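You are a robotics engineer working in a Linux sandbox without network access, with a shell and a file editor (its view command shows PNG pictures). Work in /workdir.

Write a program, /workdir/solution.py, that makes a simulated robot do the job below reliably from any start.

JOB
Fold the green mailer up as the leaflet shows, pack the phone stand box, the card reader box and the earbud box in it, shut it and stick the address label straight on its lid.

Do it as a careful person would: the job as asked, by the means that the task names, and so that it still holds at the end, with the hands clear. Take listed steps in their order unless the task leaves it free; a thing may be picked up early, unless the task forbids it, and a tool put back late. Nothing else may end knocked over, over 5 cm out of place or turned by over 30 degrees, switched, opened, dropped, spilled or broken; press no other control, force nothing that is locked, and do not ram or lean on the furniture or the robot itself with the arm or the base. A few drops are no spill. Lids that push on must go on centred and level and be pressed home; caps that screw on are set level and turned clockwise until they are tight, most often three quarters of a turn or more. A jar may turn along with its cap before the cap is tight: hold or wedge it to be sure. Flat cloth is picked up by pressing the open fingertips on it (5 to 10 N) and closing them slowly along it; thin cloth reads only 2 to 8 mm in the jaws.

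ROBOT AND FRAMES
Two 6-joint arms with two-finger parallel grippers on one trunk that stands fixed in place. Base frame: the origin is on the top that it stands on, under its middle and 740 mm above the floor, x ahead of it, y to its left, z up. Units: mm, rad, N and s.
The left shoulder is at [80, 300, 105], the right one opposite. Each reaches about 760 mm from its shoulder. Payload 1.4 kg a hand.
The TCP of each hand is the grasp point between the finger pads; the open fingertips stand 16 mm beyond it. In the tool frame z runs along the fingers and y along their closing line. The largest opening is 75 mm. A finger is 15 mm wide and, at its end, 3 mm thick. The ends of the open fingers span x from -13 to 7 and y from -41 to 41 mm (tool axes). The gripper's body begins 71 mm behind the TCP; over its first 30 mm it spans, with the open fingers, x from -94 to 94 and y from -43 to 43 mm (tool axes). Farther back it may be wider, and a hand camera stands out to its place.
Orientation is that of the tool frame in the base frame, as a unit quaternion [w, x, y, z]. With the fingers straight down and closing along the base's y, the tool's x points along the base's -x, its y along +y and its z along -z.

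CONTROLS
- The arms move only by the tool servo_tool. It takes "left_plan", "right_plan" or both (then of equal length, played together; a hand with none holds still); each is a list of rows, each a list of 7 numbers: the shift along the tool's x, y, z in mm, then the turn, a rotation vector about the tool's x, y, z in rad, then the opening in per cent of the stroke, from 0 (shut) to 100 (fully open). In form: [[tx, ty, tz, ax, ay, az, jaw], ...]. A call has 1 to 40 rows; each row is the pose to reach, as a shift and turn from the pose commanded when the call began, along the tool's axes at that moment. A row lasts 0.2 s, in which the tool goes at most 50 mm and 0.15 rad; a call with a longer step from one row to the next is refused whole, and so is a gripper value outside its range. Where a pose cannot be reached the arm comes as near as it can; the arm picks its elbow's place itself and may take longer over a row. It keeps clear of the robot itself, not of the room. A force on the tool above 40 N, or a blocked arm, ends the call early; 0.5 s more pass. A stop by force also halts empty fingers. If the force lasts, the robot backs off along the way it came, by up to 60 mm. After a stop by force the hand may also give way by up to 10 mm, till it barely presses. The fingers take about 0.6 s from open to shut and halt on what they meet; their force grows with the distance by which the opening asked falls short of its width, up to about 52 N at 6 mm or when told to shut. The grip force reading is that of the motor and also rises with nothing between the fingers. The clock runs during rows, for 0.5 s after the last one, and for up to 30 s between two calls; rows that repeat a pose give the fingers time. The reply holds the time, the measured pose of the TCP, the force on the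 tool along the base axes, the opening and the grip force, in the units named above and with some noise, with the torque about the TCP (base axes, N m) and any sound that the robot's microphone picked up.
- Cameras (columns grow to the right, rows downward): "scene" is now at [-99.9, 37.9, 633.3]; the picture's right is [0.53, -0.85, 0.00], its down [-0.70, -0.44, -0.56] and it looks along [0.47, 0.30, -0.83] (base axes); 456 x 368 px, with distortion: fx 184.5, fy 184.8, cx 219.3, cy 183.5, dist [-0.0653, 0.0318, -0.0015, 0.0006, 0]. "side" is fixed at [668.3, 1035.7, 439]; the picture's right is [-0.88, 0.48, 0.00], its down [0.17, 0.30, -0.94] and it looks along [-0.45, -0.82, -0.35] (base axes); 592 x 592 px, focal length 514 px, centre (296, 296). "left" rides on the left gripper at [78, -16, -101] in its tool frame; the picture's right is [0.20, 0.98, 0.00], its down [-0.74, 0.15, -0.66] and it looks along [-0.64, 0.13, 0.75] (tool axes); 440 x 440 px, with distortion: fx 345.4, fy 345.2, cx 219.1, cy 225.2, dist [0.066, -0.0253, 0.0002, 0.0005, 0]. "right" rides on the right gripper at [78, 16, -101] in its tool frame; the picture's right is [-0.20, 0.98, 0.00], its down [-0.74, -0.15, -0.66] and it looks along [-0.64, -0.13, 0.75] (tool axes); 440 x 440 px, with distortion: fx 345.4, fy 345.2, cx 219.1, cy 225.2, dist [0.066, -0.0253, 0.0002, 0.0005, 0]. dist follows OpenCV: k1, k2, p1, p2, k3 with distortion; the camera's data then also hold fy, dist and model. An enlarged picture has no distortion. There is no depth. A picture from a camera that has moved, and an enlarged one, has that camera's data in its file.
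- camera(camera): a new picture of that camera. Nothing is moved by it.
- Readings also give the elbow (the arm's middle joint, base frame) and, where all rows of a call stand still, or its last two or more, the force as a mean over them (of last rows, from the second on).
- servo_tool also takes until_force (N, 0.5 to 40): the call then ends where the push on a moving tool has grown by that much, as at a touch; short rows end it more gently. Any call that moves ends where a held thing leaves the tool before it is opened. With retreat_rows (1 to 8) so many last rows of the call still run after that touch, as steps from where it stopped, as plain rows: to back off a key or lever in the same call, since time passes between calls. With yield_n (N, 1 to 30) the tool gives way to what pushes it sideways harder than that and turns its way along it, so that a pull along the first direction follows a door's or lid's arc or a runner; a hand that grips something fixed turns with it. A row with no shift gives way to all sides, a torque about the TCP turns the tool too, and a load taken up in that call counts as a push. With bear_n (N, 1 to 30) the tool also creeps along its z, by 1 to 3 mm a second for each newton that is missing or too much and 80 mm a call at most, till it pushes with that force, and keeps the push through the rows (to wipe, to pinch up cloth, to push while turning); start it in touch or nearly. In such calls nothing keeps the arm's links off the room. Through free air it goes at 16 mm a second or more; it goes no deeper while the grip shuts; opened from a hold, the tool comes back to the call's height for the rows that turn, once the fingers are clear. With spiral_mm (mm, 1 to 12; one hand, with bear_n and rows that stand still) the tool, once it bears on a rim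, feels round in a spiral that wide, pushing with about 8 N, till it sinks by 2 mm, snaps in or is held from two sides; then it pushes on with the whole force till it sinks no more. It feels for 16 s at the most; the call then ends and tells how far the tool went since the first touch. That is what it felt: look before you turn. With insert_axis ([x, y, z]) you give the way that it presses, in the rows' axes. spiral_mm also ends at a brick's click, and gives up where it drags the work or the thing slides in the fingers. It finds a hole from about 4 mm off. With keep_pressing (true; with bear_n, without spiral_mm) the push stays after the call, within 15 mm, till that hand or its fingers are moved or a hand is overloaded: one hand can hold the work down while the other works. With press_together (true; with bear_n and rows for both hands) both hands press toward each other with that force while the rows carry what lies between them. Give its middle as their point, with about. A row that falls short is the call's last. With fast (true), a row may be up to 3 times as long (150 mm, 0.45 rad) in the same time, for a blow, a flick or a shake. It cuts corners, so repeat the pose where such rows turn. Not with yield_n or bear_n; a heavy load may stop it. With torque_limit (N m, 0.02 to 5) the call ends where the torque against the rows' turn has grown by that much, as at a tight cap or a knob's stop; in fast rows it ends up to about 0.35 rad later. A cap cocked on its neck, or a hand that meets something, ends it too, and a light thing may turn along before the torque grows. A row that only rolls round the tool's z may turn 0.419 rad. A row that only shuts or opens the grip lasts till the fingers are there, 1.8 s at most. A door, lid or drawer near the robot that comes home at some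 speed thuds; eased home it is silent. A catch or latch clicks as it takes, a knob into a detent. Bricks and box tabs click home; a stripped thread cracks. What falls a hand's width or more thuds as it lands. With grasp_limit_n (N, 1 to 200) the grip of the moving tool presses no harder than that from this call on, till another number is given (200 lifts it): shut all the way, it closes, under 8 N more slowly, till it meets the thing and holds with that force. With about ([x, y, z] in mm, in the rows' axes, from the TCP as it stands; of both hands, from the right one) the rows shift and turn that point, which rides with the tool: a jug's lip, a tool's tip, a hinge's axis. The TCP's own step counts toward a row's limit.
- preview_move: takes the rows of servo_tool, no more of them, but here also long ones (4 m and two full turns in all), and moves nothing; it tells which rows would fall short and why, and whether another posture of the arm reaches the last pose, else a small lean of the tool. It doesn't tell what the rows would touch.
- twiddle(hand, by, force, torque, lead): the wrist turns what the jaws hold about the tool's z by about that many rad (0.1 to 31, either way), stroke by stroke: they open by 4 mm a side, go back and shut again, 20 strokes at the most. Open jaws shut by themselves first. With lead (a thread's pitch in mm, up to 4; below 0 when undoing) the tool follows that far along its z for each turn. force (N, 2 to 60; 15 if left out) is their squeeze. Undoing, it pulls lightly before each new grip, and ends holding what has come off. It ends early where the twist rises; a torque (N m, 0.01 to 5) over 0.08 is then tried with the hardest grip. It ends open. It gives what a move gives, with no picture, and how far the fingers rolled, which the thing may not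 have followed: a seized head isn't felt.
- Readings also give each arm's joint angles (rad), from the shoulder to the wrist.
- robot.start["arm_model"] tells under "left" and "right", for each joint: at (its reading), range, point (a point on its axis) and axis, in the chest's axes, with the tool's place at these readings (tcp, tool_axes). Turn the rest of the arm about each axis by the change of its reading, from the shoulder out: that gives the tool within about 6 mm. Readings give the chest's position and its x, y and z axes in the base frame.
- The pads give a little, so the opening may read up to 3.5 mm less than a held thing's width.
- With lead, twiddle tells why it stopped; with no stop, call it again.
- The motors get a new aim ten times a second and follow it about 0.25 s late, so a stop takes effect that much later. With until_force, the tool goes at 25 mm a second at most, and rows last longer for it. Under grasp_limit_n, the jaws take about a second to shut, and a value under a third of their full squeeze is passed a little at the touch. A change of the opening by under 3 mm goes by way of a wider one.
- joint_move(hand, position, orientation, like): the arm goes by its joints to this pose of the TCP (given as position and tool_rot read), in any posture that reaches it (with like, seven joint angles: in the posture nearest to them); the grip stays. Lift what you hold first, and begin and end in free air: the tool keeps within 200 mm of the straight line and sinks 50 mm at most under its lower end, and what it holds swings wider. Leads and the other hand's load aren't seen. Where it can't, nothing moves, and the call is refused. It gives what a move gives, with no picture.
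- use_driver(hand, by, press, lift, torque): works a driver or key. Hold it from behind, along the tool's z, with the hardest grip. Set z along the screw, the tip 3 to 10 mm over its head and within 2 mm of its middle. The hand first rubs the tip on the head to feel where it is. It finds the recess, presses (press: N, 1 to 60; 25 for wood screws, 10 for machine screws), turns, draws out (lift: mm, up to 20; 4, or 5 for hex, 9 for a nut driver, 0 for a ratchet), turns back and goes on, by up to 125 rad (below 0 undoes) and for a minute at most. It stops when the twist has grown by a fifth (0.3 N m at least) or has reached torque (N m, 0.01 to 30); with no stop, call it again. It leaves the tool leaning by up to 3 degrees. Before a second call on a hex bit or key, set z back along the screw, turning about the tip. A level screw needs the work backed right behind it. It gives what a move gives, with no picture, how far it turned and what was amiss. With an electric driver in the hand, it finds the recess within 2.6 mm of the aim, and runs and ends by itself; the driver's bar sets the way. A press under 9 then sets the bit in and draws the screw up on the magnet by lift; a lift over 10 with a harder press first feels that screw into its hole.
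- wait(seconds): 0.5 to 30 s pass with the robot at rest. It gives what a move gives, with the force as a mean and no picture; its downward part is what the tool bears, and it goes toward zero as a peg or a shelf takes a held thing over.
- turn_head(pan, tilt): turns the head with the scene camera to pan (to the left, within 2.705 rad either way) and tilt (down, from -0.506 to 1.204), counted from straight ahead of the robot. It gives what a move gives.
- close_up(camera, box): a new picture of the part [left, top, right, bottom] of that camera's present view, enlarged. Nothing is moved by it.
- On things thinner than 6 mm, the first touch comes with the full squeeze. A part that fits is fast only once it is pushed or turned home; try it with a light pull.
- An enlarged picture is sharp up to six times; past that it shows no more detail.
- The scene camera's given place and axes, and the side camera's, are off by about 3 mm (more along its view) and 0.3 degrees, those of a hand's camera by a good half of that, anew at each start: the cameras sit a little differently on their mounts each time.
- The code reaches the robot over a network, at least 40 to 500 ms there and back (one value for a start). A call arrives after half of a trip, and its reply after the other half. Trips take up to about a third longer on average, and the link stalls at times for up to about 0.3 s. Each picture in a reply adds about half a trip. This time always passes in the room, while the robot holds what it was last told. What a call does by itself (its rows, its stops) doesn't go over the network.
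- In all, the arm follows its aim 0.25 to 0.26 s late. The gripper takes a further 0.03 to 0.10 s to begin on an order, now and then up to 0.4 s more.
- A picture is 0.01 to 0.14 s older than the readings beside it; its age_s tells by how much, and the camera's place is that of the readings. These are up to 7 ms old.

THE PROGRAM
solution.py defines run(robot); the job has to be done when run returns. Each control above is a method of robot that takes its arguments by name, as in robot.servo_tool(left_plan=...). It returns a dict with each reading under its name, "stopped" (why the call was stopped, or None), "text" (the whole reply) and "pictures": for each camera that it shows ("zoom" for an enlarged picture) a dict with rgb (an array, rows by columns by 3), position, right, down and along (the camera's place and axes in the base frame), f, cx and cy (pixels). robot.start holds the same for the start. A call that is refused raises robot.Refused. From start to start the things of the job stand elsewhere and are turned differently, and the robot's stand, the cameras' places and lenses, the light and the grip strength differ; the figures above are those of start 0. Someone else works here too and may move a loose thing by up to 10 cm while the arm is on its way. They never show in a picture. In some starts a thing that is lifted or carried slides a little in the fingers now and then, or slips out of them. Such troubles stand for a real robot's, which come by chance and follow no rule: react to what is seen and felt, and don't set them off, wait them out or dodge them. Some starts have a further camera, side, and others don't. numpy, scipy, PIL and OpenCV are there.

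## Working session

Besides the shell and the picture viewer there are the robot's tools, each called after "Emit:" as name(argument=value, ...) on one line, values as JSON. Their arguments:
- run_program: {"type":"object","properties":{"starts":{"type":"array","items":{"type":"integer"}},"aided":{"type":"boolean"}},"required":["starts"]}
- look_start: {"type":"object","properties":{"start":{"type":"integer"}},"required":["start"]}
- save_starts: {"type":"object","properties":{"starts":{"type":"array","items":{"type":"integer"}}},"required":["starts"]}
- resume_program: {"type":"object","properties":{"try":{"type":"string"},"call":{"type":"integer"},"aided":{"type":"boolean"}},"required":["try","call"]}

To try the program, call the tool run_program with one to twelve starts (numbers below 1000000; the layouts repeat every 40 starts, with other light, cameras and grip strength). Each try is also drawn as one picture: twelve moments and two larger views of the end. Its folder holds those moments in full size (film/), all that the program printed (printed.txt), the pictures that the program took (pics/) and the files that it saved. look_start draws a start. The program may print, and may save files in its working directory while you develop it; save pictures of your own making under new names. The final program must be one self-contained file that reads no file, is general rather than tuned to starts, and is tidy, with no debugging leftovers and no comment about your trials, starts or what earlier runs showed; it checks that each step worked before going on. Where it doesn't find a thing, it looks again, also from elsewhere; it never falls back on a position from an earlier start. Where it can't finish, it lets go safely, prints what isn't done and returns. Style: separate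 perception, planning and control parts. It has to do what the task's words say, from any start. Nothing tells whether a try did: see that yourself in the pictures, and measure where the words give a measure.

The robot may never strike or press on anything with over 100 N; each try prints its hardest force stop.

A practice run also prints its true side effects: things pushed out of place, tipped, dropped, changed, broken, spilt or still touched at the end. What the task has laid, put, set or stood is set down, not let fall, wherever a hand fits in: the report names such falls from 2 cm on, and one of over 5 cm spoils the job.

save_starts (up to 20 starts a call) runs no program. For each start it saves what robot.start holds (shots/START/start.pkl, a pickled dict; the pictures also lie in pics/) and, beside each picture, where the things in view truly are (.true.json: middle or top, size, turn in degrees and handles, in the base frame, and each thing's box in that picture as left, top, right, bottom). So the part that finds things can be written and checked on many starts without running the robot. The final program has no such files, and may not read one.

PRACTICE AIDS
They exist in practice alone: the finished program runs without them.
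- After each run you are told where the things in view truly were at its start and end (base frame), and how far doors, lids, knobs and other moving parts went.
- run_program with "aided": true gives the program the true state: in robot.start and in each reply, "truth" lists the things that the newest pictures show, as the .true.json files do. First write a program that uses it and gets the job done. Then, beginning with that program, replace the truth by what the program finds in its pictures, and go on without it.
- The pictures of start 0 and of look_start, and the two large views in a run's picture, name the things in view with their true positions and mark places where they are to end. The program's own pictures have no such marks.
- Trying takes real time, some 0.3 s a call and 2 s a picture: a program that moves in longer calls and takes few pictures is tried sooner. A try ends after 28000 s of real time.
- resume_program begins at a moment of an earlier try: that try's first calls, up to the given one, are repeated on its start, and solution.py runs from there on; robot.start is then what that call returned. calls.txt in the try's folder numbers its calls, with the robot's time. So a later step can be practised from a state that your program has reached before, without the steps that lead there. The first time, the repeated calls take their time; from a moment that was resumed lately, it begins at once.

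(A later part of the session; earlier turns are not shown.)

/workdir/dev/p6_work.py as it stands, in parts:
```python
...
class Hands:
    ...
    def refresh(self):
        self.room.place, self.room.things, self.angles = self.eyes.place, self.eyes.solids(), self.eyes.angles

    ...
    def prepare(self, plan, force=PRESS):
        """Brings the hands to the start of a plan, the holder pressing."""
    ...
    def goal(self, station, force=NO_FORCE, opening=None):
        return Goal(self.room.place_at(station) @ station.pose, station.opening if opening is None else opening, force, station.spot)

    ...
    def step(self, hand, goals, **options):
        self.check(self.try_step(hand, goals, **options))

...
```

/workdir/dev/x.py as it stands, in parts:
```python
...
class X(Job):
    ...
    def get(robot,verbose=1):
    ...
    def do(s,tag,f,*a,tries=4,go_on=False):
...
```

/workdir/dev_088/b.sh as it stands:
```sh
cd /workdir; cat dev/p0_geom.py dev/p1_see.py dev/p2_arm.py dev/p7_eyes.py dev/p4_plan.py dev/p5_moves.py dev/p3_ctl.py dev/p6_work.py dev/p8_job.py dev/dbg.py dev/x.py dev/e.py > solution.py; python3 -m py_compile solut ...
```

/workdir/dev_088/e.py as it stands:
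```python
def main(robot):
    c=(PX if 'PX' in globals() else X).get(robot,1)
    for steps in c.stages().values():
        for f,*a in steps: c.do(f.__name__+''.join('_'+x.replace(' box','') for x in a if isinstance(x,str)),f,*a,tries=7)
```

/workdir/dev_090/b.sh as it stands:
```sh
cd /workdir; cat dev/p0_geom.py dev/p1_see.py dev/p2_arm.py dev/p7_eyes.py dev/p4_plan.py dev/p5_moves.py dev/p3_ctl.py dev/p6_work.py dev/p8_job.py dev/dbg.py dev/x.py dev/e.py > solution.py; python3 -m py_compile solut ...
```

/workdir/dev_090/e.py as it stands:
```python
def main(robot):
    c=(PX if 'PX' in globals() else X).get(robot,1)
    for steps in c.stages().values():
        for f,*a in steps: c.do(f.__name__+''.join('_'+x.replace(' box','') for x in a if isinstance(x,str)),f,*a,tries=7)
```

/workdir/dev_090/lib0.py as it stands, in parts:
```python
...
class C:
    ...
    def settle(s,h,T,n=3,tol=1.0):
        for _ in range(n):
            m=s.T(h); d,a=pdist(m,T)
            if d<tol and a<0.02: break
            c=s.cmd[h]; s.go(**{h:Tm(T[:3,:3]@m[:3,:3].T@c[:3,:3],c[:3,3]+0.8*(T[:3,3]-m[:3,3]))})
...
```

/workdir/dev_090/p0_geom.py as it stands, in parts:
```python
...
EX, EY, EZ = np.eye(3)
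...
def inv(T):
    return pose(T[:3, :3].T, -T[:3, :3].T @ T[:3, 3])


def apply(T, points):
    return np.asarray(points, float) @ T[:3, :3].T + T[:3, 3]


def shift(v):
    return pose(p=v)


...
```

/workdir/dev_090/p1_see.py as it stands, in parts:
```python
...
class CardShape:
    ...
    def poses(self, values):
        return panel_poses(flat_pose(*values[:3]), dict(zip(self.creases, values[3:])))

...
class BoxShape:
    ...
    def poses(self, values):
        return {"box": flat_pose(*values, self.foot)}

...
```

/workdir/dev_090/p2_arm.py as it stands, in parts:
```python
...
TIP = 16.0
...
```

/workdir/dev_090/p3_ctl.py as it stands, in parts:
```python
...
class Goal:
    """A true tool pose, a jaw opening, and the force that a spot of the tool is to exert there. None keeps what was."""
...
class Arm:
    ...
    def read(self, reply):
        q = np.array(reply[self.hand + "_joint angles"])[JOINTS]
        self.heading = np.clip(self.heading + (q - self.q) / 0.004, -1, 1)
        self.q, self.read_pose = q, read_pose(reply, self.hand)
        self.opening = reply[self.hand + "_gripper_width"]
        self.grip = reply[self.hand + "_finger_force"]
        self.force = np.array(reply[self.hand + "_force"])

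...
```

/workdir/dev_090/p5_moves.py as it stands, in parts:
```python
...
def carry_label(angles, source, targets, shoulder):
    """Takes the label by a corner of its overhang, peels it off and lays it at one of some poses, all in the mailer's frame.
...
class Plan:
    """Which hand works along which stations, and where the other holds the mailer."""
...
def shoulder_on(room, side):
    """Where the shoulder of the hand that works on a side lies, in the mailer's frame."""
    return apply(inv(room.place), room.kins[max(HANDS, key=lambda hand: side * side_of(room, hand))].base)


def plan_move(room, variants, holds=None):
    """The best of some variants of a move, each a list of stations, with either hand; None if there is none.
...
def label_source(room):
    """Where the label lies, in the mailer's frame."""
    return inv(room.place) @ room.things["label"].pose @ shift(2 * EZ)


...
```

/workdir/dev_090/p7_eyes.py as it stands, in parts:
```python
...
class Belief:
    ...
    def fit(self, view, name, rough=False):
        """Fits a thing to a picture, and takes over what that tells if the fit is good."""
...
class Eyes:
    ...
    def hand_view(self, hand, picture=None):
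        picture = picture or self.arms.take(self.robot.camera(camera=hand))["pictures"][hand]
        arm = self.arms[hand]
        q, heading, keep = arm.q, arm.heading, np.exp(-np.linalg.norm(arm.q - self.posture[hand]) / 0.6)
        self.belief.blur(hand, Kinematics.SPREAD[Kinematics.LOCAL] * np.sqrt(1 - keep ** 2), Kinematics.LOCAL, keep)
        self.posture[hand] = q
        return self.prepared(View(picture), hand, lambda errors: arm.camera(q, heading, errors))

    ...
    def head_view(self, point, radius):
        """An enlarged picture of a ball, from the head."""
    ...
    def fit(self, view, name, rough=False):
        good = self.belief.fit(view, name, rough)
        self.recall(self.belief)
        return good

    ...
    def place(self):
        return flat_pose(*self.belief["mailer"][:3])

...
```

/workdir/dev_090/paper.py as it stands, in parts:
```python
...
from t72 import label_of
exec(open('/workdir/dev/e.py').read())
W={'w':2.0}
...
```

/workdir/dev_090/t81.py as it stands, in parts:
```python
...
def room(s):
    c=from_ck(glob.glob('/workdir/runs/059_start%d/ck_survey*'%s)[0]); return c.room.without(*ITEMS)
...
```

View /workdir/m.png

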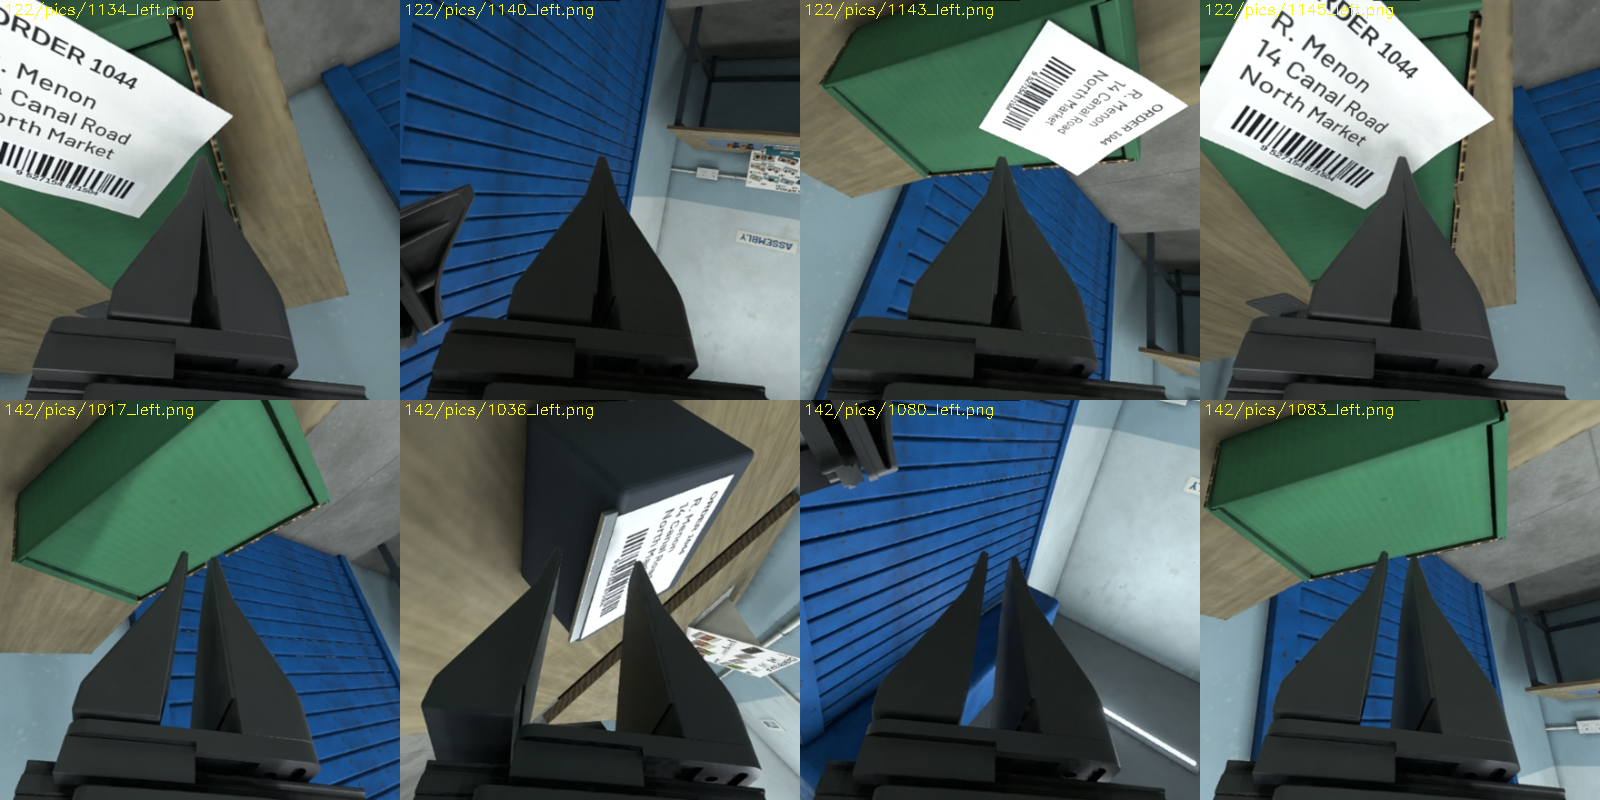

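```bash
cd /workdir; cp dev/e.py dev/e_full.py; python3 - <<'E'
s=open('/workdir/dev/e.py').read()
s=s[:s.index('def main')]+'''def main(robot):
    import os,re
    c=X.get(robot,1)
    c.do('survey',c.survey)
    try: n=int(re.findall(r'start(\\d+)',os.getcwd())[-1])
    except Exception: n=int(abs(robot.start['left_force'][0])*10)%3*60+41
    way=(90 if n<100 else 25 if n<160 else 130)
    print('WAY',n,way)
    c.refresh(); room=c.room
    def variants(side):
        st=carry_label(c.angles,label_source(room),[np.eye(4)],shoulder_on(room,side))[:4]
        st[0].bias=np.where(st[2].poses[:,2,2]<-0.83,st[0].bias,np.inf)
        return [st]
    plan=plan_move(room,variants)
    if not plan: print('no plan'); return
    hand,arm,source=plan.hand,c.arms[plan.hand],room.place@label_source(room)
    c.prepare(Plan(0,hand,plan.stations))
    c.eyes.fit(c.eyes.hand_view(hand),'label'); c.refresh()
    for st in plan.stations: st.pose=label_source(c.room)@inv(source)@c.room.place@st.pose
    above,under,take,peeling=plan.stations
    print('grip in label frame',np.round((inv(label_source(c.room))@take.pose)[:3,1:],2).T.tolist())
    def say(tag):
        z=c.eyes.head_view(source[:3,3],90); cv2.imwrite('z_%s.png'%tag,np.ascontiguousarray(z.rgb[:,:,::-1]))
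        h=c.eyes.hand_view(hand); cv2.imwrite('h_%s.png'%tag,np.ascontiguousarray(h.rgb[:,:,::-1]))
        print('  Q',tag,'F',np.round(source[:3,:3].T@arm.force),'lag',np.round(source[:3,:3].T@(apply(arm.aim,(0,0,TIP))-arm.tip)),'w',round(arm.opening,1))
    c.step(hand,[c.goal(above)]); c.arms.settle([hand])
    c.step(hand,[c.goal(under)],step=10); c.arms.settle([hand])
    c.step(hand,[c.goal(take,opening=16),c.goal(take)],step=3,hold=3,grasp_limit_n=200)
    say('0')
    T=c.goal(take).pose; d=np.cos(np.radians(way))*source[:3,1]+np.sin(np.radians(way))*EZ
    for k in (12,25,42):
        c.step(hand,[Goal(shift(k*d)@T,0)],step=3,hold=2); say(str(k))
    c.step(hand,[Goal(shift(42*d+22*EZ)@T,0)],step=4,hold=2); say('up')
'''
open('/workdir/dev/e.py','w').write(s)
E
sh dev/b.sh
```

```text
(no output)
```

Emit:
run_program(starts=[121,122,142,161,162,182,41,42,62], aided=true)

```text
start 121: the program ran to its end; ended at 98 s after 76 calls; force stops 0; side effects: order label is still touched; order label does not stay where it was left; picture: runs/091_start121/film.png
truly, at the start (base frame, mm): green mailer middle [309.0, 278.0, 2.0], turned 90.0 degrees; phone stand box middle [315.0, -124.0, 9.0], turned -80.0 degrees; green mailer inside top [305.0, 278.0, 3.0], turned 90.0 degrees; card reader box middle [234.0, -48.0, 9.0], turned -116.0 degrees; earbud box middle [400.0, -55.0, 10.0], turned 57.0 degrees; address label middle [56.0, 488.0, 75.0], turned 68.0 degrees; green mailer front wall middle [403.0, 279.0, 2.0], turned to 0.0 degrees (shut 90.0, open 0.0); green mailer right front ear middle [401.0, 406.0, 2.0], turned to -0.0 degrees (shut 90.0, open 0.0); green mailer left front ear middle [402.0, 151.0, 2.0], turned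 to -0.0 degrees (shut 90.0, open 0.0); green mailer right outer wall middle [308.0, 414.0, 2.0], turned to 0.0 degrees (shut 90.0, open 0.0); green mailer left outer wall middle [310.0, 142.0, 2.0], turned to 0.0 degrees (shut 90.0, open 0.0); green mailer right wall top middle [308.0, 450.0, 2.0], turned to 0.0 degrees (shut 90.0, open 0.0); green mailer back wall middle [215.0, 277.0, 2.0], turned to -0.0 degrees (shut 90.0, open 0.0); green mailer left wall top middle [310.0, 106.0, 2.0], turned to 0.0 degrees (shut 90.0, open 0.0); green mailer right inner wall middle [308.0, 485.0, 2.0], turned to 0.0 degrees (shut 90.0, open 0.0); green mailer right back ear middle [216.0, 405.0, 2.0], turned to 0.0 degrees (shut 90.0, open 0.0)
truly, at the end (base frame, mm): green mailer middle [309.0, 278.0, 2.0], turned 90.0 degrees; phone stand box middle [315.0, -124.0, 9.0], turned -80.0 degrees; green mailer inside top [305.0, 278.0, 3.0], turned 90.0 degrees; card reader box middle [234.0, -48.0, 9.0], turned -116.0 degrees; earbud box middle [400.0, -55.0, 10.0], turned 57.0 degrees; address label middle [88.0, 496.0, 105.0], turned 72.0 degrees; label feeder middle [61.0, 501.0, 48.0], turned 72.0 degrees; green mailer right lid wing middle [121.0, 393.0, 2.0], turned to 0.0 degrees (shut 90.0, open 0.0); green mailer left inner wall middle [310.0, 71.0, 2.0], turned to 0.0 degrees (shut 90.0, open 0.0); green mailer right back ear middle [216.0, 405.0, 2.0], turned to 0.0 degrees (shut 90.0, open 0.0); green mailer left back ear middle [217.0, 150.0, 2.0], turned to 0.0 degrees (shut 90.0, open 0.0); green mailer left wall top middle [310.0, 106.0, 2.0], turned to 0.0 degrees (shut 90.0, open 0.0); green mailer left outer wall middle [310.0, 142.0, 2.0], turned to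 0.0 degrees (shut 90.0, open 0.0); green mailer left lid wing middle [122.0, 161.0, 2.0], turned to 0.0 degrees (shut 90.0, open 0.0); green mailer lid middle [123.0, 277.0, 2.0], turned to -0.0 degrees (shut 90.0, open 0.0); green mailer tuck flap middle [34.0, 276.0, 2.0], turned to -0.0 degrees (shut 90.0, open 0.0)
truly, parts that move: green mailer front wall turns from 90 (shut) to 0 (open) degrees: 0 at the start, 0 to 0 on the way, 0 at the end; green mailer right front ear turns from 90 (shut) to 0 (open) degrees: -0 at the start, -0 to -0 on the way, -0 at the end; green mailer left front ear turns from 90 (shut) to 0 (open) degrees: -0 at the start, -0 to -0 on the way, -0 at the end; green mailer right outer wall turns from 90 (shut) to 0 (open) degrees: 0 at the start, 0 to 0 on the way, 0 at the end; green mailer left outer wall turns from 90 (shut) to 0 (open) degrees: 0 at the start, 0 to 0 on the way, 0 at the end; green mailer right wall top turns from 90 (shut) to 0 (open) degrees: 0 at the start, 0 to 0 on the way, 0 at the end; green mailer back wall turns from 90 (shut) to 0 (open) degrees: -0 at the start, -0 to -0 on the way, -0 at the end; green mailer left wall top turns from 90 (shut) to 0 (open) degrees: 0 at the start, 0 to 0 on the way, 0 at the end

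start 122: the program ran to its end; ended at 103 s after 76 calls; force stops 0; side effects: order label is still touched; picture: runs/091_start122/film.png
truly, at the start (base frame, mm): green mailer middle [241.0, 241.0, 2.0], turned 75.0 degrees; phone stand box middle [167.0, -166.0, 9.0], turned -65.0 degrees; green mailer inside top [237.0, 242.0, 3.0], turned 75.0 degrees; card reader box middle [320.0, -130.0, 9.0], turned -102.0 degrees; earbud box middle [287.0, -17.0, 10.0], turned -89.0 degrees; address label middle [13.0, 563.0, 75.0], turned 64.0 degrees; green mailer right front ear middle [363.0, 341.0, 2.0], turned to -0.0 degrees (shut 90.0, open 0.0); green mailer front wall middle [332.0, 217.0, 2.0], turned to 0.0 degrees (shut 90.0, open 0.0); green mailer right outer wall middle [276.0, 372.0, 2.0], turned to 0.0 degrees (shut 90.0, open 0.0); green mailer right wall top middle [285.0, 407.0, 2.0], turned to 0.0 degrees (shut 90.0, open 0.0); green mailer right inner wall middle [294.0, 441.0, 2.0], turned to 0.0 degrees (shut 90.0, open 0.0); green mailer left front ear middle [298.0, 94.0, 2.0], turned to -0.0 degrees (shut 90.0, open 0.0); green mailer right back ear middle [184.0, 388.0, 2.0], turned to 0.0 degrees (shut 90.0, open 0.0); green mailer back wall middle [150.0, 265.0, 2.0], turned to -0.0 degrees (shut 90.0, open 0.0); green mailer left outer wall middle [206.0, 109.0, 2.0], turned to 0.0 degrees (shut 90.0, open 0.0); green mailer left wall top middle [197.0, 75.0, 2.0], turned to 0.0 degrees (shut 90.0, open 0.0)
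truly, at the end (base frame, mm): green mailer middle [241.0, 241.0, 2.0], turned 75.0 degrees; phone stand box middle [167.0, -166.0, 9.0], turned -65.0 degrees; green mailer inside top [237.0, 242.0, 3.0], turned 75.0 degrees; card reader box middle [320.0, -130.0, 9.0], turned -102.0 degrees; earbud box middle [287.0, -17.0, 10.0], turned -89.0 degrees; address label middle [58.0, 554.0, 107.0], turned 66.0 degrees; label feeder middle [35.0, 562.0, 51.0], turned 66.0 degrees; green mailer right lid wing middle [89.0, 401.0, 2.0], turned to 0.0 degrees (shut 90.0, open 0.0); green mailer left back ear middle [119.0, 141.0, 2.0], turned to 0.0 degrees (shut 90.0, open 0.0); green mailer left lid wing middle [30.0, 176.0, 2.0], turned to 0.0 degrees (shut 90.0, open 0.0); green mailer right back ear middle [184.0, 388.0, 2.0], turned to 0.0 degrees (shut 90.0, open 0.0); green mailer left inner wall middle [188.0, 41.0, 2.0], turned to 0.0 degrees (shut 90.0, open 0.0); green mailer left wall top middle [197.0, 75.0, 2.0], turned to 0.0 degrees (shut 90.0, open 0.0); green mailer left outer wall middle [206.0, 109.0, 2.0], turned to 0.0 degrees (shut 90.0, open 0.0); green mailer tuck flap middle [-25.0, 311.0, 2.0], turned to -0.0 degrees (shut 90.0, open 0.0); green mailer lid middle [61.0, 288.0, 2.0], turned to -0.0 degrees (shut 90.0, open 0.0)
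truly, parts that move: green mailer right front ear turns from 90 (shut) to 0 (open) degrees: -0 at the start, -0 to -0 on the way, -0 at the end; green mailer front wall turns from 90 (shut) to 0 (open) degrees: 0 at the start, 0 to 0 on the way, 0 at the end; green mailer right outer wall turns from 90 (shut) to 0 (open) degrees: 0 at the start, 0 to 0 on the way, 0 at the end; green mailer right wall top turns from 90 (shut) to 0 (open) degrees: 0 at the start, 0 to 0 on the way, 0 at the end; green mailer right inner wall turns from 90 (shut) to 0 (open) degrees: 0 at the start, 0 to 0 on the way, 0 at the end; green mailer left front ear turns from 90 (shut) to 0 (open) degrees: -0 at the start, -0 to -0 on the way, -0 at the end; green mailer right back ear turns from 90 (shut) to 0 (open) degrees: 0 at the start, 0 to 0 on the way, 0 at the end; green mailer back wall turns from 90 (shut) to 0 (open) degrees: -0 at the start, -0 to -0 on the way, -0 at the end

start 142: the program ran to its end; ended at 121 s after 76 calls; force stops 0; side effects: order label is still touched; picture: runs/091_start142/film.png
truly, at the start (base frame, mm): green mailer middle [253.0, 215.0, 2.0], turned 64.0 degrees; phone stand box middle [353.0, -51.0, 9.0], turned 75.0 degrees; green mailer inside top [249.0, 217.0, 3.0], turned 64.0 degrees; card reader box middle [119.0, -59.0, 9.0], turned 28.0 degrees; earbud box middle [301.0, -240.0, 10.0], turned 61.0 degrees; address label middle [156.0, 536.0, 75.0], turned 57.0 degrees; green mailer right front ear middle [392.0, 288.0, 2.0], turned to -0.0 degrees (shut 90.0, open 0.0); green mailer right outer wall middle [313.0, 337.0, 2.0], turned to 0.0 degrees (shut 90.0, open 0.0); green mailer right wall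 top middle [329.0, 369.0, 2.0], turned to 0.0 degrees (shut 90.0, open 0.0); green mailer right inner wall middle [345.0, 400.0, 2.0], turned to 0.0 degrees (shut 90.0, open 0.0); green mailer front wall middle [337.0, 173.0, 2.0], turned to 0.0 degrees (shut 90.0, open 0.0); green mailer right back ear middle [226.0, 370.0, 2.0], turned to 0.0 degrees (shut 90.0, open 0.0); green mailer back wall middle [168.0, 257.0, 2.0], turned to -0.0 degrees (shut 90.0, open 0.0); green mailer left front ear middle [279.0, 59.0, 2.0], turned to -0.0 degrees (shut 90.0, open 0.0); green mailer right lid wing middle [136.0, 402.0, 2.0], turned to 0.0 degrees (shut 90.0, open 0.0); green mailer left outer wall middle [192.0, 93.0, 2.0], turned to 0.0 degrees (shut 90.0, open 0.0)
truly, at the end (base frame, mm): green mailer middle [253.0, 215.0, 2.0], turned 64.0 degrees; phone stand box middle [353.0, -51.0, 9.0], turned 75.0 degrees; green mailer inside top [249.0, 217.0, 3.0], turned 64.0 degrees; card reader box middle [119.0, -59.0, 9.0], turned 28.0 degrees; earbud box middle [301.0, -240.0, 10.0], turned 61.0 degrees; address label middle [198.0, 518.0, 108.0], turned 59.0 degrees; label feeder middle [177.0, 527.0, 52.0], turned 59.0 degrees; green mailer left inner wall middle [161.0, 29.0, 2.0], turned to 0.0 degrees (shut 90.0, open 0.0); green mailer left wall top middle [176.0, 61.0, 2.0], turned to 0.0 degrees (shut 90.0, open 0.0); green mailer right lid wing middle [136.0, 402.0, 2.0], turned to 0.0 degrees (shut 90.0, open 0.0); green mailer right back ear middle [226.0, 370.0, 2.0], turned to 0.0 degrees (shut 90.0, open 0.0); green mailer left outer wall middle [192.0, 93.0, 2.0], turned to 0.0 degrees (shut 90.0, open 0.0); green mailer right inner wall middle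 [345.0, 400.0, 2.0], turned to 0.0 degrees (shut 90.0, open 0.0); green mailer left back ear middle [113.0, 142.0, 2.0], turned to 0.0 degrees (shut 90.0, open 0.0); green mailer right wall top middle [329.0, 369.0, 2.0], turned to 0.0 degrees (shut 90.0, open 0.0); green mailer left front ear middle [279.0, 59.0, 2.0], turned to -0.0 degrees (shut 90.0, open 0.0)
truly, parts that move: green mailer right front ear turns from 90 (shut) to 0 (open) degrees: -0 at the start, -0 to -0 on the way, -0 at the end; green mailer right outer wall turns from 90 (shut) to 0 (open) degrees: 0 at the start, 0 to 0 on the way, 0 at the end; green mailer right wall top turns from 90 (shut) to 0 (open) degrees: 0 at the start, 0 to 0 on the way, 0 at the end; green mailer right inner wall turns from 90 (shut) to 0 (open) degrees: 0 at the start, 0 to 0 on the way, 0 at the end; green mailer front wall turns from 90 (shut) to 0 (open) degrees: 0 at the start, 0 to 0 on the way, 0 at the end; green mailer right back ear turns from 90 (shut) to 0 (open) degrees: 0 at the start, 0 to 0 on the way, 0 at the end; green mailer back wall turns from 90 (shut) to 0 (open) degrees: -0 at the start, -0 to -0 on the way, -0 at the end; green mailer left front ear turns from 90 (shut) to 0 (open) degrees: -0 at the start, -0 to -0 on the way, -0 at the end

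start 161: the program ran to its end; ended at 102 s after 76 calls; force stops 0; side effects: order label is still touched; picture: runs/091_start161/film.png
truly, at the start (base frame, mm): green mailer middle [309.0, 278.0, 2.0], turned 90.0 degrees; phone stand box middle [315.0, -124.0, 9.0], turned -80.0 degrees; green mailer inside top [305.0, 278.0, 3.0], turned 90.0 degrees; card reader box middle [234.0, -48.0, 9.0], turned -116.0 degrees; earbud box middle [400.0, -55.0, 10.0], turned 57.0 degrees; address label middle [56.0, 488.0, 75.0], turned 68.0 degrees; green mailer front wall middle [403.0, 279.0, 2.0], turned to 0.0 degrees (shut 90.0, open 0.0); green mailer right front ear middle [401.0, 406.0, 2.0], turned to -0.0 degrees (shut 90.0, open 0.0); green mailer left front ear middle [402.0, 151.0, 2.0], turned to -0.0 degrees (shut 90.0, open 0.0); green mailer right outer wall middle [308.0, 414.0, 2.0], turned to 0.0 degrees (shut 90.0, open 0.0); green mailer left outer wall middle [310.0, 142.0, 2.0], turned to 0.0 degrees (shut 90.0, open 0.0); green mailer right wall top middle [308.0, 450.0, 2.0], turned to 0.0 degrees (shut 90.0, open 0.0); green mailer back wall middle [215.0, 277.0, 2.0], turned to -0.0 degrees (shut 90.0, open 0.0); green mailer left wall top middle [310.0, 106.0, 2.0], turned to 0.0 degrees (shut 90.0, open 0.0); green mailer right inner wall middle [308.0, 485.0, 2.0], turned to 0.0 degrees (shut 90.0, open 0.0); green mailer right back ear middle [216.0, 405.0, 2.0], turned to 0.0 degrees (shut 90.0, open 0.0)
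truly, at the end (base frame, mm): green mailer middle [309.0, 278.0, 2.0], turned 90.0 degrees; phone stand box middle [315.0, -124.0, 9.0], turned -80.0 degrees; green mailer inside top [305.0, 278.0, 3.0], turned 90.0 degrees; card reader box middle [234.0, -48.0, 9.0], turned -116.0 degrees; earbud box middle [400.0, -55.0, 10.0], turned 57.0 degrees; address label middle [36.0, 515.0, 115.0], turned 68.0 degrees; label feeder middle [29.0, 505.0, 38.0], turned 72.0 degrees; green mailer left inner wall middle [310.0, 71.0, 2.0], turned to 0.0 degrees (shut 90.0, open 0.0); green mailer left back ear middle [217.0, 150.0, 2.0], turned to 0.0 degrees (shut 90.0, open 0.0); green mailer right lid wing middle [121.0, 393.0, 2.0], turned to 0.0 degrees (shut 90.0, open 0.0); green mailer left wall top middle [310.0, 106.0, 2.0], turned to 0.0 degrees (shut 90.0, open 0.0); green mailer left outer wall middle [310.0, 142.0, 2.0], turned to 0.0 degrees (shut 90.0, open 0.0); green mailer left lid wing middle [122.0, 161.0, 2.0], turned to 0.0 degrees (shut 90.0, open 0.0); green mailer right back ear middle [216.0, 405.0, 2.0], turned to 0.0 degrees (shut 90.0, open 0.0); green mailer tuck flap middle [34.0, 276.0, 2.0], turned to -0.0 degrees (shut 90.0, open 0.0); green mailer lid middle [123.0, 277.0, 2.0], turned to -0.0 degrees (shut 90.0, open 0.0)
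truly, parts that move: green mailer front wall turns from 90 (shut) to 0 (open) degrees: 0 at the start, 0 to 0 on the way, 0 at the end; green mailer right front ear turns from 90 (shut) to 0 (open) degrees: -0 at the start, -0 to -0 on the way, -0 at the end; green mailer left front ear turns from 90 (shut) to 0 (open) degrees: -0 at the start, -0 to -0 on the way, -0 at the end; green mailer right outer wall turns from 90 (shut) to 0 (open) degrees: 0 at the start, 0 to 0 on the way, 0 at the end; green mailer left outer wall turns from 90 (shut) to 0 (open) degrees: 0 at the start, 0 to 0 on the way, 0 at the end; green mailer right wall top turns from 90 (shut) to 0 (open) degrees: 0 at the start, 0 to 0 on the way, 0 at the end; green mailer back wall turns from 90 (shut) to 0 (open) degrees: -0 at the start, -0 to -0 on the way, -0 at the end; green mailer left wall top turns from 90 (shut) to 0 (open) degrees: 0 at the start, 0 to 0 on the way, 0 at the end

start 162: the program ran to its end; ended at 118 s after 76 calls; force stops 0; side effects: order label is still touched; picture: runs/091_start162/film.png
truly, at the start (base frame, mm): green mailer middle [241.0, 241.0, 2.0], turned 75.0 degrees; phone stand box middle [167.0, -166.0, 9.0], turned -65.0 degrees; green mailer inside top [237.0, 242.0, 3.0], turned 75.0 degrees; card reader box middle [320.0, -130.0, 9.0], turned -102.0 degrees; earbud box middle [287.0, -17.0, 10.0], turned -89.0 degrees; address label middle [13.0, 563.0, 75.0], turned 64.0 degrees; green mailer right front ear middle [363.0, 341.0, 2.0], turned to -0.0 degrees (shut 90.0, open 0.0); green mailer front wall middle [332.0, 217.0, 2.0], turned to 0.0 degrees (shut 90.0, open 0.0); green mailer right outer wall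 middle [276.0, 372.0, 2.0], turned to 0.0 degrees (shut 90.0, open 0.0); green mailer right wall top middle [285.0, 407.0, 2.0], turned to 0.0 degrees (shut 90.0, open 0.0); green mailer right inner wall middle [294.0, 441.0, 2.0], turned to 0.0 degrees (shut 90.0, open 0.0); green mailer left front ear middle [298.0, 94.0, 2.0], turned to -0.0 degrees (shut 90.0, open 0.0); green mailer right back ear middle [184.0, 388.0, 2.0], turned to 0.0 degrees (shut 90.0, open 0.0); green mailer back wall middle [150.0, 265.0, 2.0], turned to -0.0 degrees (shut 90.0, open 0.0); green mailer left outer wall middle [206.0, 109.0, 2.0], turned to 0.0 degrees (shut 90.0, open 0.0); green mailer left wall top middle [197.0, 75.0, 2.0], turned to 0.0 degrees (shut 90.0, open 0.0)
truly, at the end (base frame, mm): green mailer middle [241.0, 241.0, 2.0], turned 75.0 degrees; phone stand box middle [167.0, -166.0, 9.0], turned -65.0 degrees; green mailer inside top [237.0, 242.0, 3.0], turned 75.0 degrees; card reader box middle [320.0, -130.0, 9.0], turned -102.0 degrees; earbud box middle [287.0, -17.0, 10.0], turned -89.0 degrees; address label middle [-4.0, 580.0, 118.0], turned 64.0 degrees; label feeder middle [-18.0, 584.0, 60.0], turned 64.0 degrees; green mailer left back ear middle [119.0, 141.0, 2.0], turned to 0.0 degrees (shut 90.0, open 0.0); green mailer left lid wing middle [30.0, 176.0, 2.0], turned to 0.0 degrees (shut 90.0, open 0.0); green mailer left inner wall middle [188.0, 41.0, 2.0], turned to 0.0 degrees (shut 90.0, open 0.0); green mailer left wall top middle [197.0, 75.0, 2.0], turned to 0.0 degrees (shut 90.0, open 0.0); green mailer right lid wing middle [89.0, 401.0, 2.0], turned to 0.0 degrees (shut 90.0, open 0.0); green mailer left outer wall middle [206.0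, 109.0, 2.0], turned to 0.0 degrees (shut 90.0, open 0.0); green mailer back wall middle [150.0, 265.0, 2.0], turned to -0.0 degrees (shut 90.0, open 0.0); green mailer lid middle [61.0, 288.0, 2.0], turned to -0.0 degrees (shut 90.0, open 0.0); green mailer tuck flap middle [-25.0, 311.0, 2.0], turned to -0.0 degrees (shut 90.0, open 0.0)
truly, parts that move: green mailer right front ear turns from 90 (shut) to 0 (open) degrees: -0 at the start, -0 to -0 on the way, -0 at the end; green mailer front wall turns from 90 (shut) to 0 (open) degrees: 0 at the start, 0 to 0 on the way, 0 at the end; green mailer right outer wall turns from 90 (shut) to 0 (open) degrees: 0 at the start, 0 to 0 on the way, 0 at the end; green mailer right wall top turns from 90 (shut) to 0 (open) degrees: 0 at the start, 0 to 0 on the way, 0 at the end; green mailer right inner wall turns from 90 (shut) to 0 (open) degrees: 0 at the start, 0 to 0 on the way, 0 at the end; green mailer left front ear turns from 90 (shut) to 0 (open) degrees: -0 at the start, -0 to -0 on the way, -0 at the end; green mailer right back ear turns from 90 (shut) to 0 (open) degrees: 0 at the start, 0 to 0 on the way, 0 at the end; green mailer back wall turns from 90 (shut) to 0 (open) degrees: -0 at the start, -0 to -0 on the way, -0 at the end

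start 182: the program ran to its end; ended at 110 s after 77 calls; force stops 0; side effects: order label is still touched; picture: runs/091_start182/film.png
truly, at the start (base frame, mm): green mailer middle [253.0, 215.0, 2.0], turned 64.0 degrees; phone stand box middle [353.0, -51.0, 9.0], turned 75.0 degrees; green mailer inside top [249.0, 217.0, 3.0], turned 64.0 degrees; card reader box middle [119.0, -59.0, 9.0], turned 28.0 degrees; earbud box middle [301.0, -240.0, 10.0], turned 61.0 degrees; address label middle [156.0, 536.0, 75.0], turned 57.0 degrees; green mailer right front ear middle [392.0, 288.0, 2.0], turned to -0.0 degrees (shut 90.0, open 0.0); green mailer right outer wall middle [313.0, 337.0, 2.0], turned to 0.0 degrees (shut 90.0, open 0.0); green mailer right wall top middle [329.0, 369.0, 2.0], turned to 0.0 degrees (shut 90.0, open 0.0); green mailer right inner wall middle [345.0, 400.0, 2.0], turned to 0.0 degrees (shut 90.0, open 0.0); green mailer front wall middle [337.0, 173.0, 2.0], turned to 0.0 degrees (shut 90.0, open 0.0); green mailer right back ear middle [226.0, 370.0, 2.0], turned to 0.0 degrees (shut 90.0, open 0.0); green mailer back wall middle [168.0, 257.0, 2.0], turned to -0.0 degrees (shut 90.0, open 0.0); green mailer left front ear middle [279.0, 59.0, 2.0], turned to -0.0 degrees (shut 90.0, open 0.0); green mailer right lid wing middle [136.0, 402.0, 2.0], turned to 0.0 degrees (shut 90.0, open 0.0); green mailer left outer wall middle [192.0, 93.0, 2.0], turned to 0.0 degrees (shut 90.0, open 0.0)
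truly, at the end (base frame, mm): green mailer middle [253.0, 215.0, 2.0], turned 64.0 degrees; phone stand box middle [353.0, -51.0, 9.0], turned 75.0 degrees; green mailer inside top [249.0, 217.0, 3.0], turned 64.0 degrees; card reader box middle [119.0, -59.0, 9.0], turned 28.0 degrees; earbud box middle [301.0, -240.0, 10.0], turned 61.0 degrees; address label middle [142.0, 553.0, 118.0], turned 60.0 degrees; label feeder middle [128.0, 557.0, 60.0], turned 60.0 degrees; green mailer left inner wall middle [161.0, 29.0, 2.0], turned to 0.0 degrees (shut 90.0, open 0.0); green mailer left wall top middle [176.0, 61.0, 2.0], turned to 0.0 degrees (shut 90.0, open 0.0); green mailer right lid wing middle [136.0, 402.0, 2.0], turned to 0.0 degrees (shut 90.0, open 0.0); green mailer left outer wall middle [192.0, 93.0, 2.0], turned to 0.0 degrees (shut 90.0, open 0.0); green mailer left back ear middle [113.0, 142.0, 2.0], turned to 0.0 degrees (shut 90.0, open 0.0); green mailer right back ear middle [226.0, 370.0, 2.0], turned to 0.0 degrees (shut 90.0, open 0.0); green mailer left front ear middle [279.0, 59.0, 2.0], turned to -0.0 degrees (shut 90.0, open 0.0); green mailer lid middle [85.0, 298.0, 2.0], turned to -0.0 degrees (shut 90.0, open 0.0); green mailer left lid wing middle [33.0, 194.0, 2.0], turned to 0.0 degrees (shut 90.0, open 0.0)
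truly, parts that move: green mailer right front ear turns from 90 (shut) to 0 (open) degrees: -0 at the start, -0 to -0 on the way, -0 at the end; green mailer right outer wall turns from 90 (shut) to 0 (open) degrees: 0 at the start, 0 to 0 on the way, 0 at the end; green mailer right wall top turns from 90 (shut) to 0 (open) degrees: 0 at the start, 0 to 0 on the way, 0 at the end; green mailer right inner wall turns from 90 (shut) to 0 (open) degrees: 0 at the start, 0 to 0 on the way, 0 at the end; green mailer front wall turns from 90 (shut) to 0 (open) degrees: 0 at the start, 0 to 0 on the way, 0 at the end; green mailer right back ear turns from 90 (shut) to 0 (open) degrees: 0 at the start, 0 to 0 on the way, 0 at the end; green mailer back wall turns from 90 (shut) to 0 (open) degrees: -0 at the start, -0 to -0 on the way, -0 at the end; green mailer left front ear turns from 90 (shut) to 0 (open) degrees: -0 at the start, -0 to -0 on the way, -0 at the end

start 41: the program ran to its end; ended at 108 s after 76 calls; force stops 0; side effects: order label is still touched; picture: runs/091_start41/film.png
truly, at the start (base frame, mm): green mailer middle [309.0, 278.0, 2.0], turned 90.0 degrees; phone stand box middle [315.0, -124.0, 9.0], turned -80.0 degrees; green mailer inside top [305.0, 278.0, 3.0], turned 90.0 degrees; card reader box middle [234.0, -48.0, 9.0], turned -116.0 degrees; earbud box middle [400.0, -55.0, 10.0], turned 57.0 degrees; address label middle [56.0, 488.0, 75.0], turned 68.0 degrees; green mailer front wall middle [403.0, 279.0, 2.0], turned to 0.0 degrees (shut 90.0, open 0.0); green mailer right front ear middle [401.0, 406.0, 2.0], turned to -0.0 degrees (shut 90.0, open 0.0); green mailer left front ear middle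 [402.0, 151.0, 2.0], turned to -0.0 degrees (shut 90.0, open 0.0); green mailer right outer wall middle [308.0, 414.0, 2.0], turned to 0.0 degrees (shut 90.0, open 0.0); green mailer left outer wall middle [310.0, 142.0, 2.0], turned to 0.0 degrees (shut 90.0, open 0.0); green mailer right wall top middle [308.0, 450.0, 2.0], turned to 0.0 degrees (shut 90.0, open 0.0); green mailer back wall middle [215.0, 277.0, 2.0], turned to -0.0 degrees (shut 90.0, open 0.0); green mailer left wall top middle [310.0, 106.0, 2.0], turned to 0.0 degrees (shut 90.0, open 0.0); green mailer right inner wall middle [308.0, 485.0, 2.0], turned to 0.0 degrees (shut 90.0, open 0.0); green mailer right back ear middle [216.0, 405.0, 2.0], turned to 0.0 degrees (shut 90.0, open 0.0)
truly, at the end (base frame, mm): green mailer middle [309.0, 278.0, 2.0], turned 90.0 degrees; phone stand box middle [315.0, -124.0, 9.0], turned -80.0 degrees; green mailer inside top [305.0, 278.0, 3.0], turned 90.0 degrees; card reader box middle [234.0, -48.0, 9.0], turned -116.0 degrees; earbud box middle [400.0, -55.0, 10.0], turned 57.0 degrees; address label middle [74.0, 520.0, 117.0], turned 63.0 degrees; label feeder middle [29.0, 503.0, 38.0], turned 71.0 degrees; green mailer left inner wall middle [310.0, 71.0, 2.0], turned to 0.0 degrees (shut 90.0, open 0.0); green mailer right lid wing middle [121.0, 393.0, 2.0], turned to 0.0 degrees (shut 90.0, open 0.0); green mailer left back ear middle [217.0, 150.0, 2.0], turned to 0.0 degrees (shut 90.0, open 0.0); green mailer left wall top middle [310.0, 106.0, 2.0], turned to 0.0 degrees (shut 90.0, open 0.0); green mailer left outer wall middle [310.0, 142.0, 2.0], turned to 0.0 degrees (shut 90.0, open 0.0); green mailer left lid wing middle [122.0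, 161.0, 2.0], turned to 0.0 degrees (shut 90.0, open 0.0); green mailer right back ear middle [216.0, 405.0, 2.0], turned to 0.0 degrees (shut 90.0, open 0.0); green mailer lid middle [123.0, 277.0, 2.0], turned to -0.0 degrees (shut 90.0, open 0.0); green mailer tuck flap middle [34.0, 276.0, 2.0], turned to -0.0 degrees (shut 90.0, open 0.0)
truly, parts that move: green mailer front wall turns from 90 (shut) to 0 (open) degrees: 0 at the start, 0 to 0 on the way, 0 at the end; green mailer right front ear turns from 90 (shut) to 0 (open) degrees: -0 at the start, -0 to -0 on the way, -0 at the end; green mailer left front ear turns from 90 (shut) to 0 (open) degrees: -0 at the start, -0 to -0 on the way, -0 at the end; green mailer right outer wall turns from 90 (shut) to 0 (open) degrees: 0 at the start, 0 to 0 on the way, 0 at the end; green mailer left outer wall turns from 90 (shut) to 0 (open) degrees: 0 at the start, 0 to 0 on the way, 0 at the end; green mailer right wall top turns from 90 (shut) to 0 (open) degrees: 0 at the start, 0 to 0 on the way, 0 at the end; green mailer back wall turns from 90 (shut) to 0 (open) degrees: -0 at the start, -0 to -0 on the way, -0 at the end; green mailer left wall top turns from 90 (shut) to 0 (open) degrees: 0 at the start, 0 to 0 on the way, 0 at the end

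start 42: the program ran to its end; ended at 106 s after 76 calls; force stops 0; side effects: order label is still touched; picture: runs/091_start42/film.png
truly, at the start (base frame, mm): green mailer middle [241.0, 241.0, 2.0], turned 75.0 degrees; phone stand box middle [167.0, -166.0, 9.0], turned -65.0 degrees; green mailer inside top [237.0, 242.0, 3.0], turned 75.0 degrees; card reader box middle [320.0, -130.0, 9.0], turned -102.0 degrees; earbud box middle [287.0, -17.0, 10.0], turned -89.0 degrees; address label middle [13.0, 563.0, 75.0], turned 64.0 degrees; green mailer right front ear middle [363.0, 341.0, 2.0], turned to -0.0 degrees (shut 90.0, open 0.0); green mailer front wall middle [332.0, 217.0, 2.0], turned to 0.0 degrees (shut 90.0, open 0.0); green mailer right outer wall middle [276.0, 372.0, 2.0], turned to 0.0 degrees (shut 90.0, open 0.0); green mailer right wall top middle [285.0, 407.0, 2.0], turned to 0.0 degrees (shut 90.0, open 0.0); green mailer right inner wall middle [294.0, 441.0, 2.0], turned to 0.0 degrees (shut 90.0, open 0.0); green mailer left front ear middle [298.0, 94.0, 2.0], turned to -0.0 degrees (shut 90.0, open 0.0); green mailer right back ear middle [184.0, 388.0, 2.0], turned to 0.0 degrees (shut 90.0, open 0.0); green mailer back wall middle [150.0, 265.0, 2.0], turned to -0.0 degrees (shut 90.0, open 0.0); green mailer left outer wall middle [206.0, 109.0, 2.0], turned to 0.0 degrees (shut 90.0, open 0.0); green mailer left wall top middle [197.0, 75.0, 2.0], turned to 0.0 degrees (shut 90.0, open 0.0)
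truly, at the end (base frame, mm): green mailer middle [241.0, 241.0, 2.0], turned 75.0 degrees; phone stand box middle [167.0, -166.0, 9.0], turned -65.0 degrees; green mailer inside top [237.0, 242.0, 3.0], turned 75.0 degrees; card reader box middle [320.0, -130.0, 9.0], turned -102.0 degrees; earbud box middle [287.0, -17.0, 10.0], turned -89.0 degrees; address label middle [23.0, 571.0, 122.0], turned 65.0 degrees; label feeder middle [16.0, 572.0, 65.0], turned 65.0 degrees; green mailer left back ear middle [119.0, 141.0, 2.0], turned to 0.0 degrees (shut 90.0, open 0.0); green mailer left lid wing middle [30.0, 176.0, 2.0], turned to 0.0 degrees (shut 90.0, open 0.0); green mailer right lid wing middle [89.0, 401.0, 2.0], turned to 0.0 degrees (shut 90.0, open 0.0); green mailer left inner wall middle [188.0, 41.0, 2.0], turned to 0.0 degrees (shut 90.0, open 0.0); green mailer left wall top middle [197.0, 75.0, 2.0], turned to 0.0 degrees (shut 90.0, open 0.0); green mailer left outer wall middle [206.0, 109.0, 2.0], turned to 0.0 degrees (shut 90.0, open 0.0); green mailer right back ear middle [184.0, 388.0, 2.0], turned to 0.0 degrees (shut 90.0, open 0.0); green mailer back wall middle [150.0, 265.0, 2.0], turned to -0.0 degrees (shut 90.0, open 0.0); green mailer lid middle [61.0, 288.0, 2.0], turned to -0.0 degrees (shut 90.0, open 0.0)
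truly, parts that move: green mailer right front ear turns from 90 (shut) to 0 (open) degrees: -0 at the start, -0 to -0 on the way, -0 at the end; green mailer front wall turns from 90 (shut) to 0 (open) degrees: 0 at the start, 0 to 0 on the way, 0 at the end; green mailer right outer wall turns from 90 (shut) to 0 (open) degrees: 0 at the start, 0 to 0 on the way, 0 at the end; green mailer right wall top turns from 90 (shut) to 0 (open) degrees: 0 at the start, 0 to 0 on the way, 0 at the end; green mailer right inner wall turns from 90 (shut) to 0 (open) degrees: 0 at the start, 0 to 0 on the way, 0 at the end; green mailer left front ear turns from 90 (shut) to 0 (open) degrees: -0 at the start, -0 to -0 on the way, -0 at the end; green mailer right back ear turns from 90 (shut) to 0 (open) degrees: 0 at the start, 0 to 0 on the way, 0 at the end; green mailer back wall turns from 90 (shut) to 0 (open) degrees: -0 at the start, -0 to -0 on the way, -0 at the end

start 62: the program ran to its end; ended at 100 s after 74 calls; force stops 0; side effects: order label is still touched; picture: runs/091_start62/film.png
truly, at the start (base frame, mm): green mailer middle [253.0, 215.0, 2.0], turned 64.0 degrees; phone stand box middle [353.0, -51.0, 9.0], turned 75.0 degrees; green mailer inside top [249.0, 217.0, 3.0], turned 64.0 degrees; card reader box middle [119.0, -59.0, 9.0], turned 28.0 degrees; earbud box middle [301.0, -240.0, 10.0], turned 61.0 degrees; address label middle [156.0, 536.0, 75.0], turned 57.0 degrees; green mailer right front ear middle [392.0, 288.0, 2.0], turned to -0.0 degrees (shut 90.0, open 0.0); green mailer right outer wall middle [313.0, 337.0, 2.0], turned to 0.0 degrees (shut 90.0, open 0.0); green mailer right wall top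 middle [329.0, 369.0, 2.0], turned to 0.0 degrees (shut 90.0, open 0.0); green mailer right inner wall middle [345.0, 400.0, 2.0], turned to 0.0 degrees (shut 90.0, open 0.0); green mailer front wall middle [337.0, 173.0, 2.0], turned to 0.0 degrees (shut 90.0, open 0.0); green mailer right back ear middle [226.0, 370.0, 2.0], turned to 0.0 degrees (shut 90.0, open 0.0); green mailer back wall middle [168.0, 257.0, 2.0], turned to -0.0 degrees (shut 90.0, open 0.0); green mailer left front ear middle [279.0, 59.0, 2.0], turned to -0.0 degrees (shut 90.0, open 0.0); green mailer right lid wing middle [136.0, 402.0, 2.0], turned to 0.0 degrees (shut 90.0, open 0.0); green mailer left outer wall middle [192.0, 93.0, 2.0], turned to 0.0 degrees (shut 90.0, open 0.0)
truly, at the end (base frame, mm): green mailer middle [253.0, 215.0, 2.0], turned 64.0 degrees; phone stand box middle [353.0, -51.0, 9.0], turned 75.0 degrees; green mailer inside top [249.0, 217.0, 3.0], turned 64.0 degrees; card reader box middle [119.0, -59.0, 9.0], turned 28.0 degrees; earbud box middle [301.0, -240.0, 10.0], turned 61.0 degrees; address label middle [170.0, 538.0, 121.0], turned 59.0 degrees; label feeder middle [161.0, 540.0, 64.0], turned 59.0 degrees; green mailer left inner wall middle [161.0, 29.0, 2.0], turned to 0.0 degrees (shut 90.0, open 0.0); green mailer left wall top middle [176.0, 61.0, 2.0], turned to 0.0 degrees (shut 90.0, open 0.0); green mailer right lid wing middle [136.0, 402.0, 2.0], turned to 0.0 degrees (shut 90.0, open 0.0); green mailer left outer wall middle [192.0, 93.0, 2.0], turned to 0.0 degrees (shut 90.0, open 0.0); green mailer right back ear middle [226.0, 370.0, 2.0], turned to 0.0 degrees (shut 90.0, open 0.0); green mailer left back ear middle [113.0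, 142.0, 2.0], turned to 0.0 degrees (shut 90.0, open 0.0); green mailer left front ear middle [279.0, 59.0, 2.0], turned to -0.0 degrees (shut 90.0, open 0.0); green mailer right inner wall middle [345.0, 400.0, 2.0], turned to 0.0 degrees (shut 90.0, open 0.0); green mailer right wall top middle [329.0, 369.0, 2.0], turned to 0.0 degrees (shut 90.0, open 0.0)
truly, parts that move: green mailer right front ear turns from 90 (shut) to 0 (open) degrees: -0 at the start, -0 to -0 on the way, -0 at the end; green mailer right outer wall turns from 90 (shut) to 0 (open) degrees: 0 at the start, 0 to 0 on the way, 0 at the end; green mailer right wall top turns from 90 (shut) to 0 (open) degrees: 0 at the start, 0 to 0 on the way, 0 at the end; green mailer right inner wall turns from 90 (shut) to 0 (open) degrees: 0 at the start, 0 to 0 on the way, 0 at the end; green mailer front wall turns from 90 (shut) to 0 (open) degrees: 0 at the start, 0 to 0 on the way, 0 at the end; green mailer right back ear turns from 90 (shut) to 0 (open) degrees: 0 at the start, 0 to 0 on the way, 0 at the end; green mailer back wall turns from 90 (shut) to 0 (open) degrees: -0 at the start, -0 to -0 on the way, -0 at the end; green mailer left front ear turns from 90 (shut) to 0 (open) degrees: -0 at the start, -0 to -0 on the way, -0 at the end
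```

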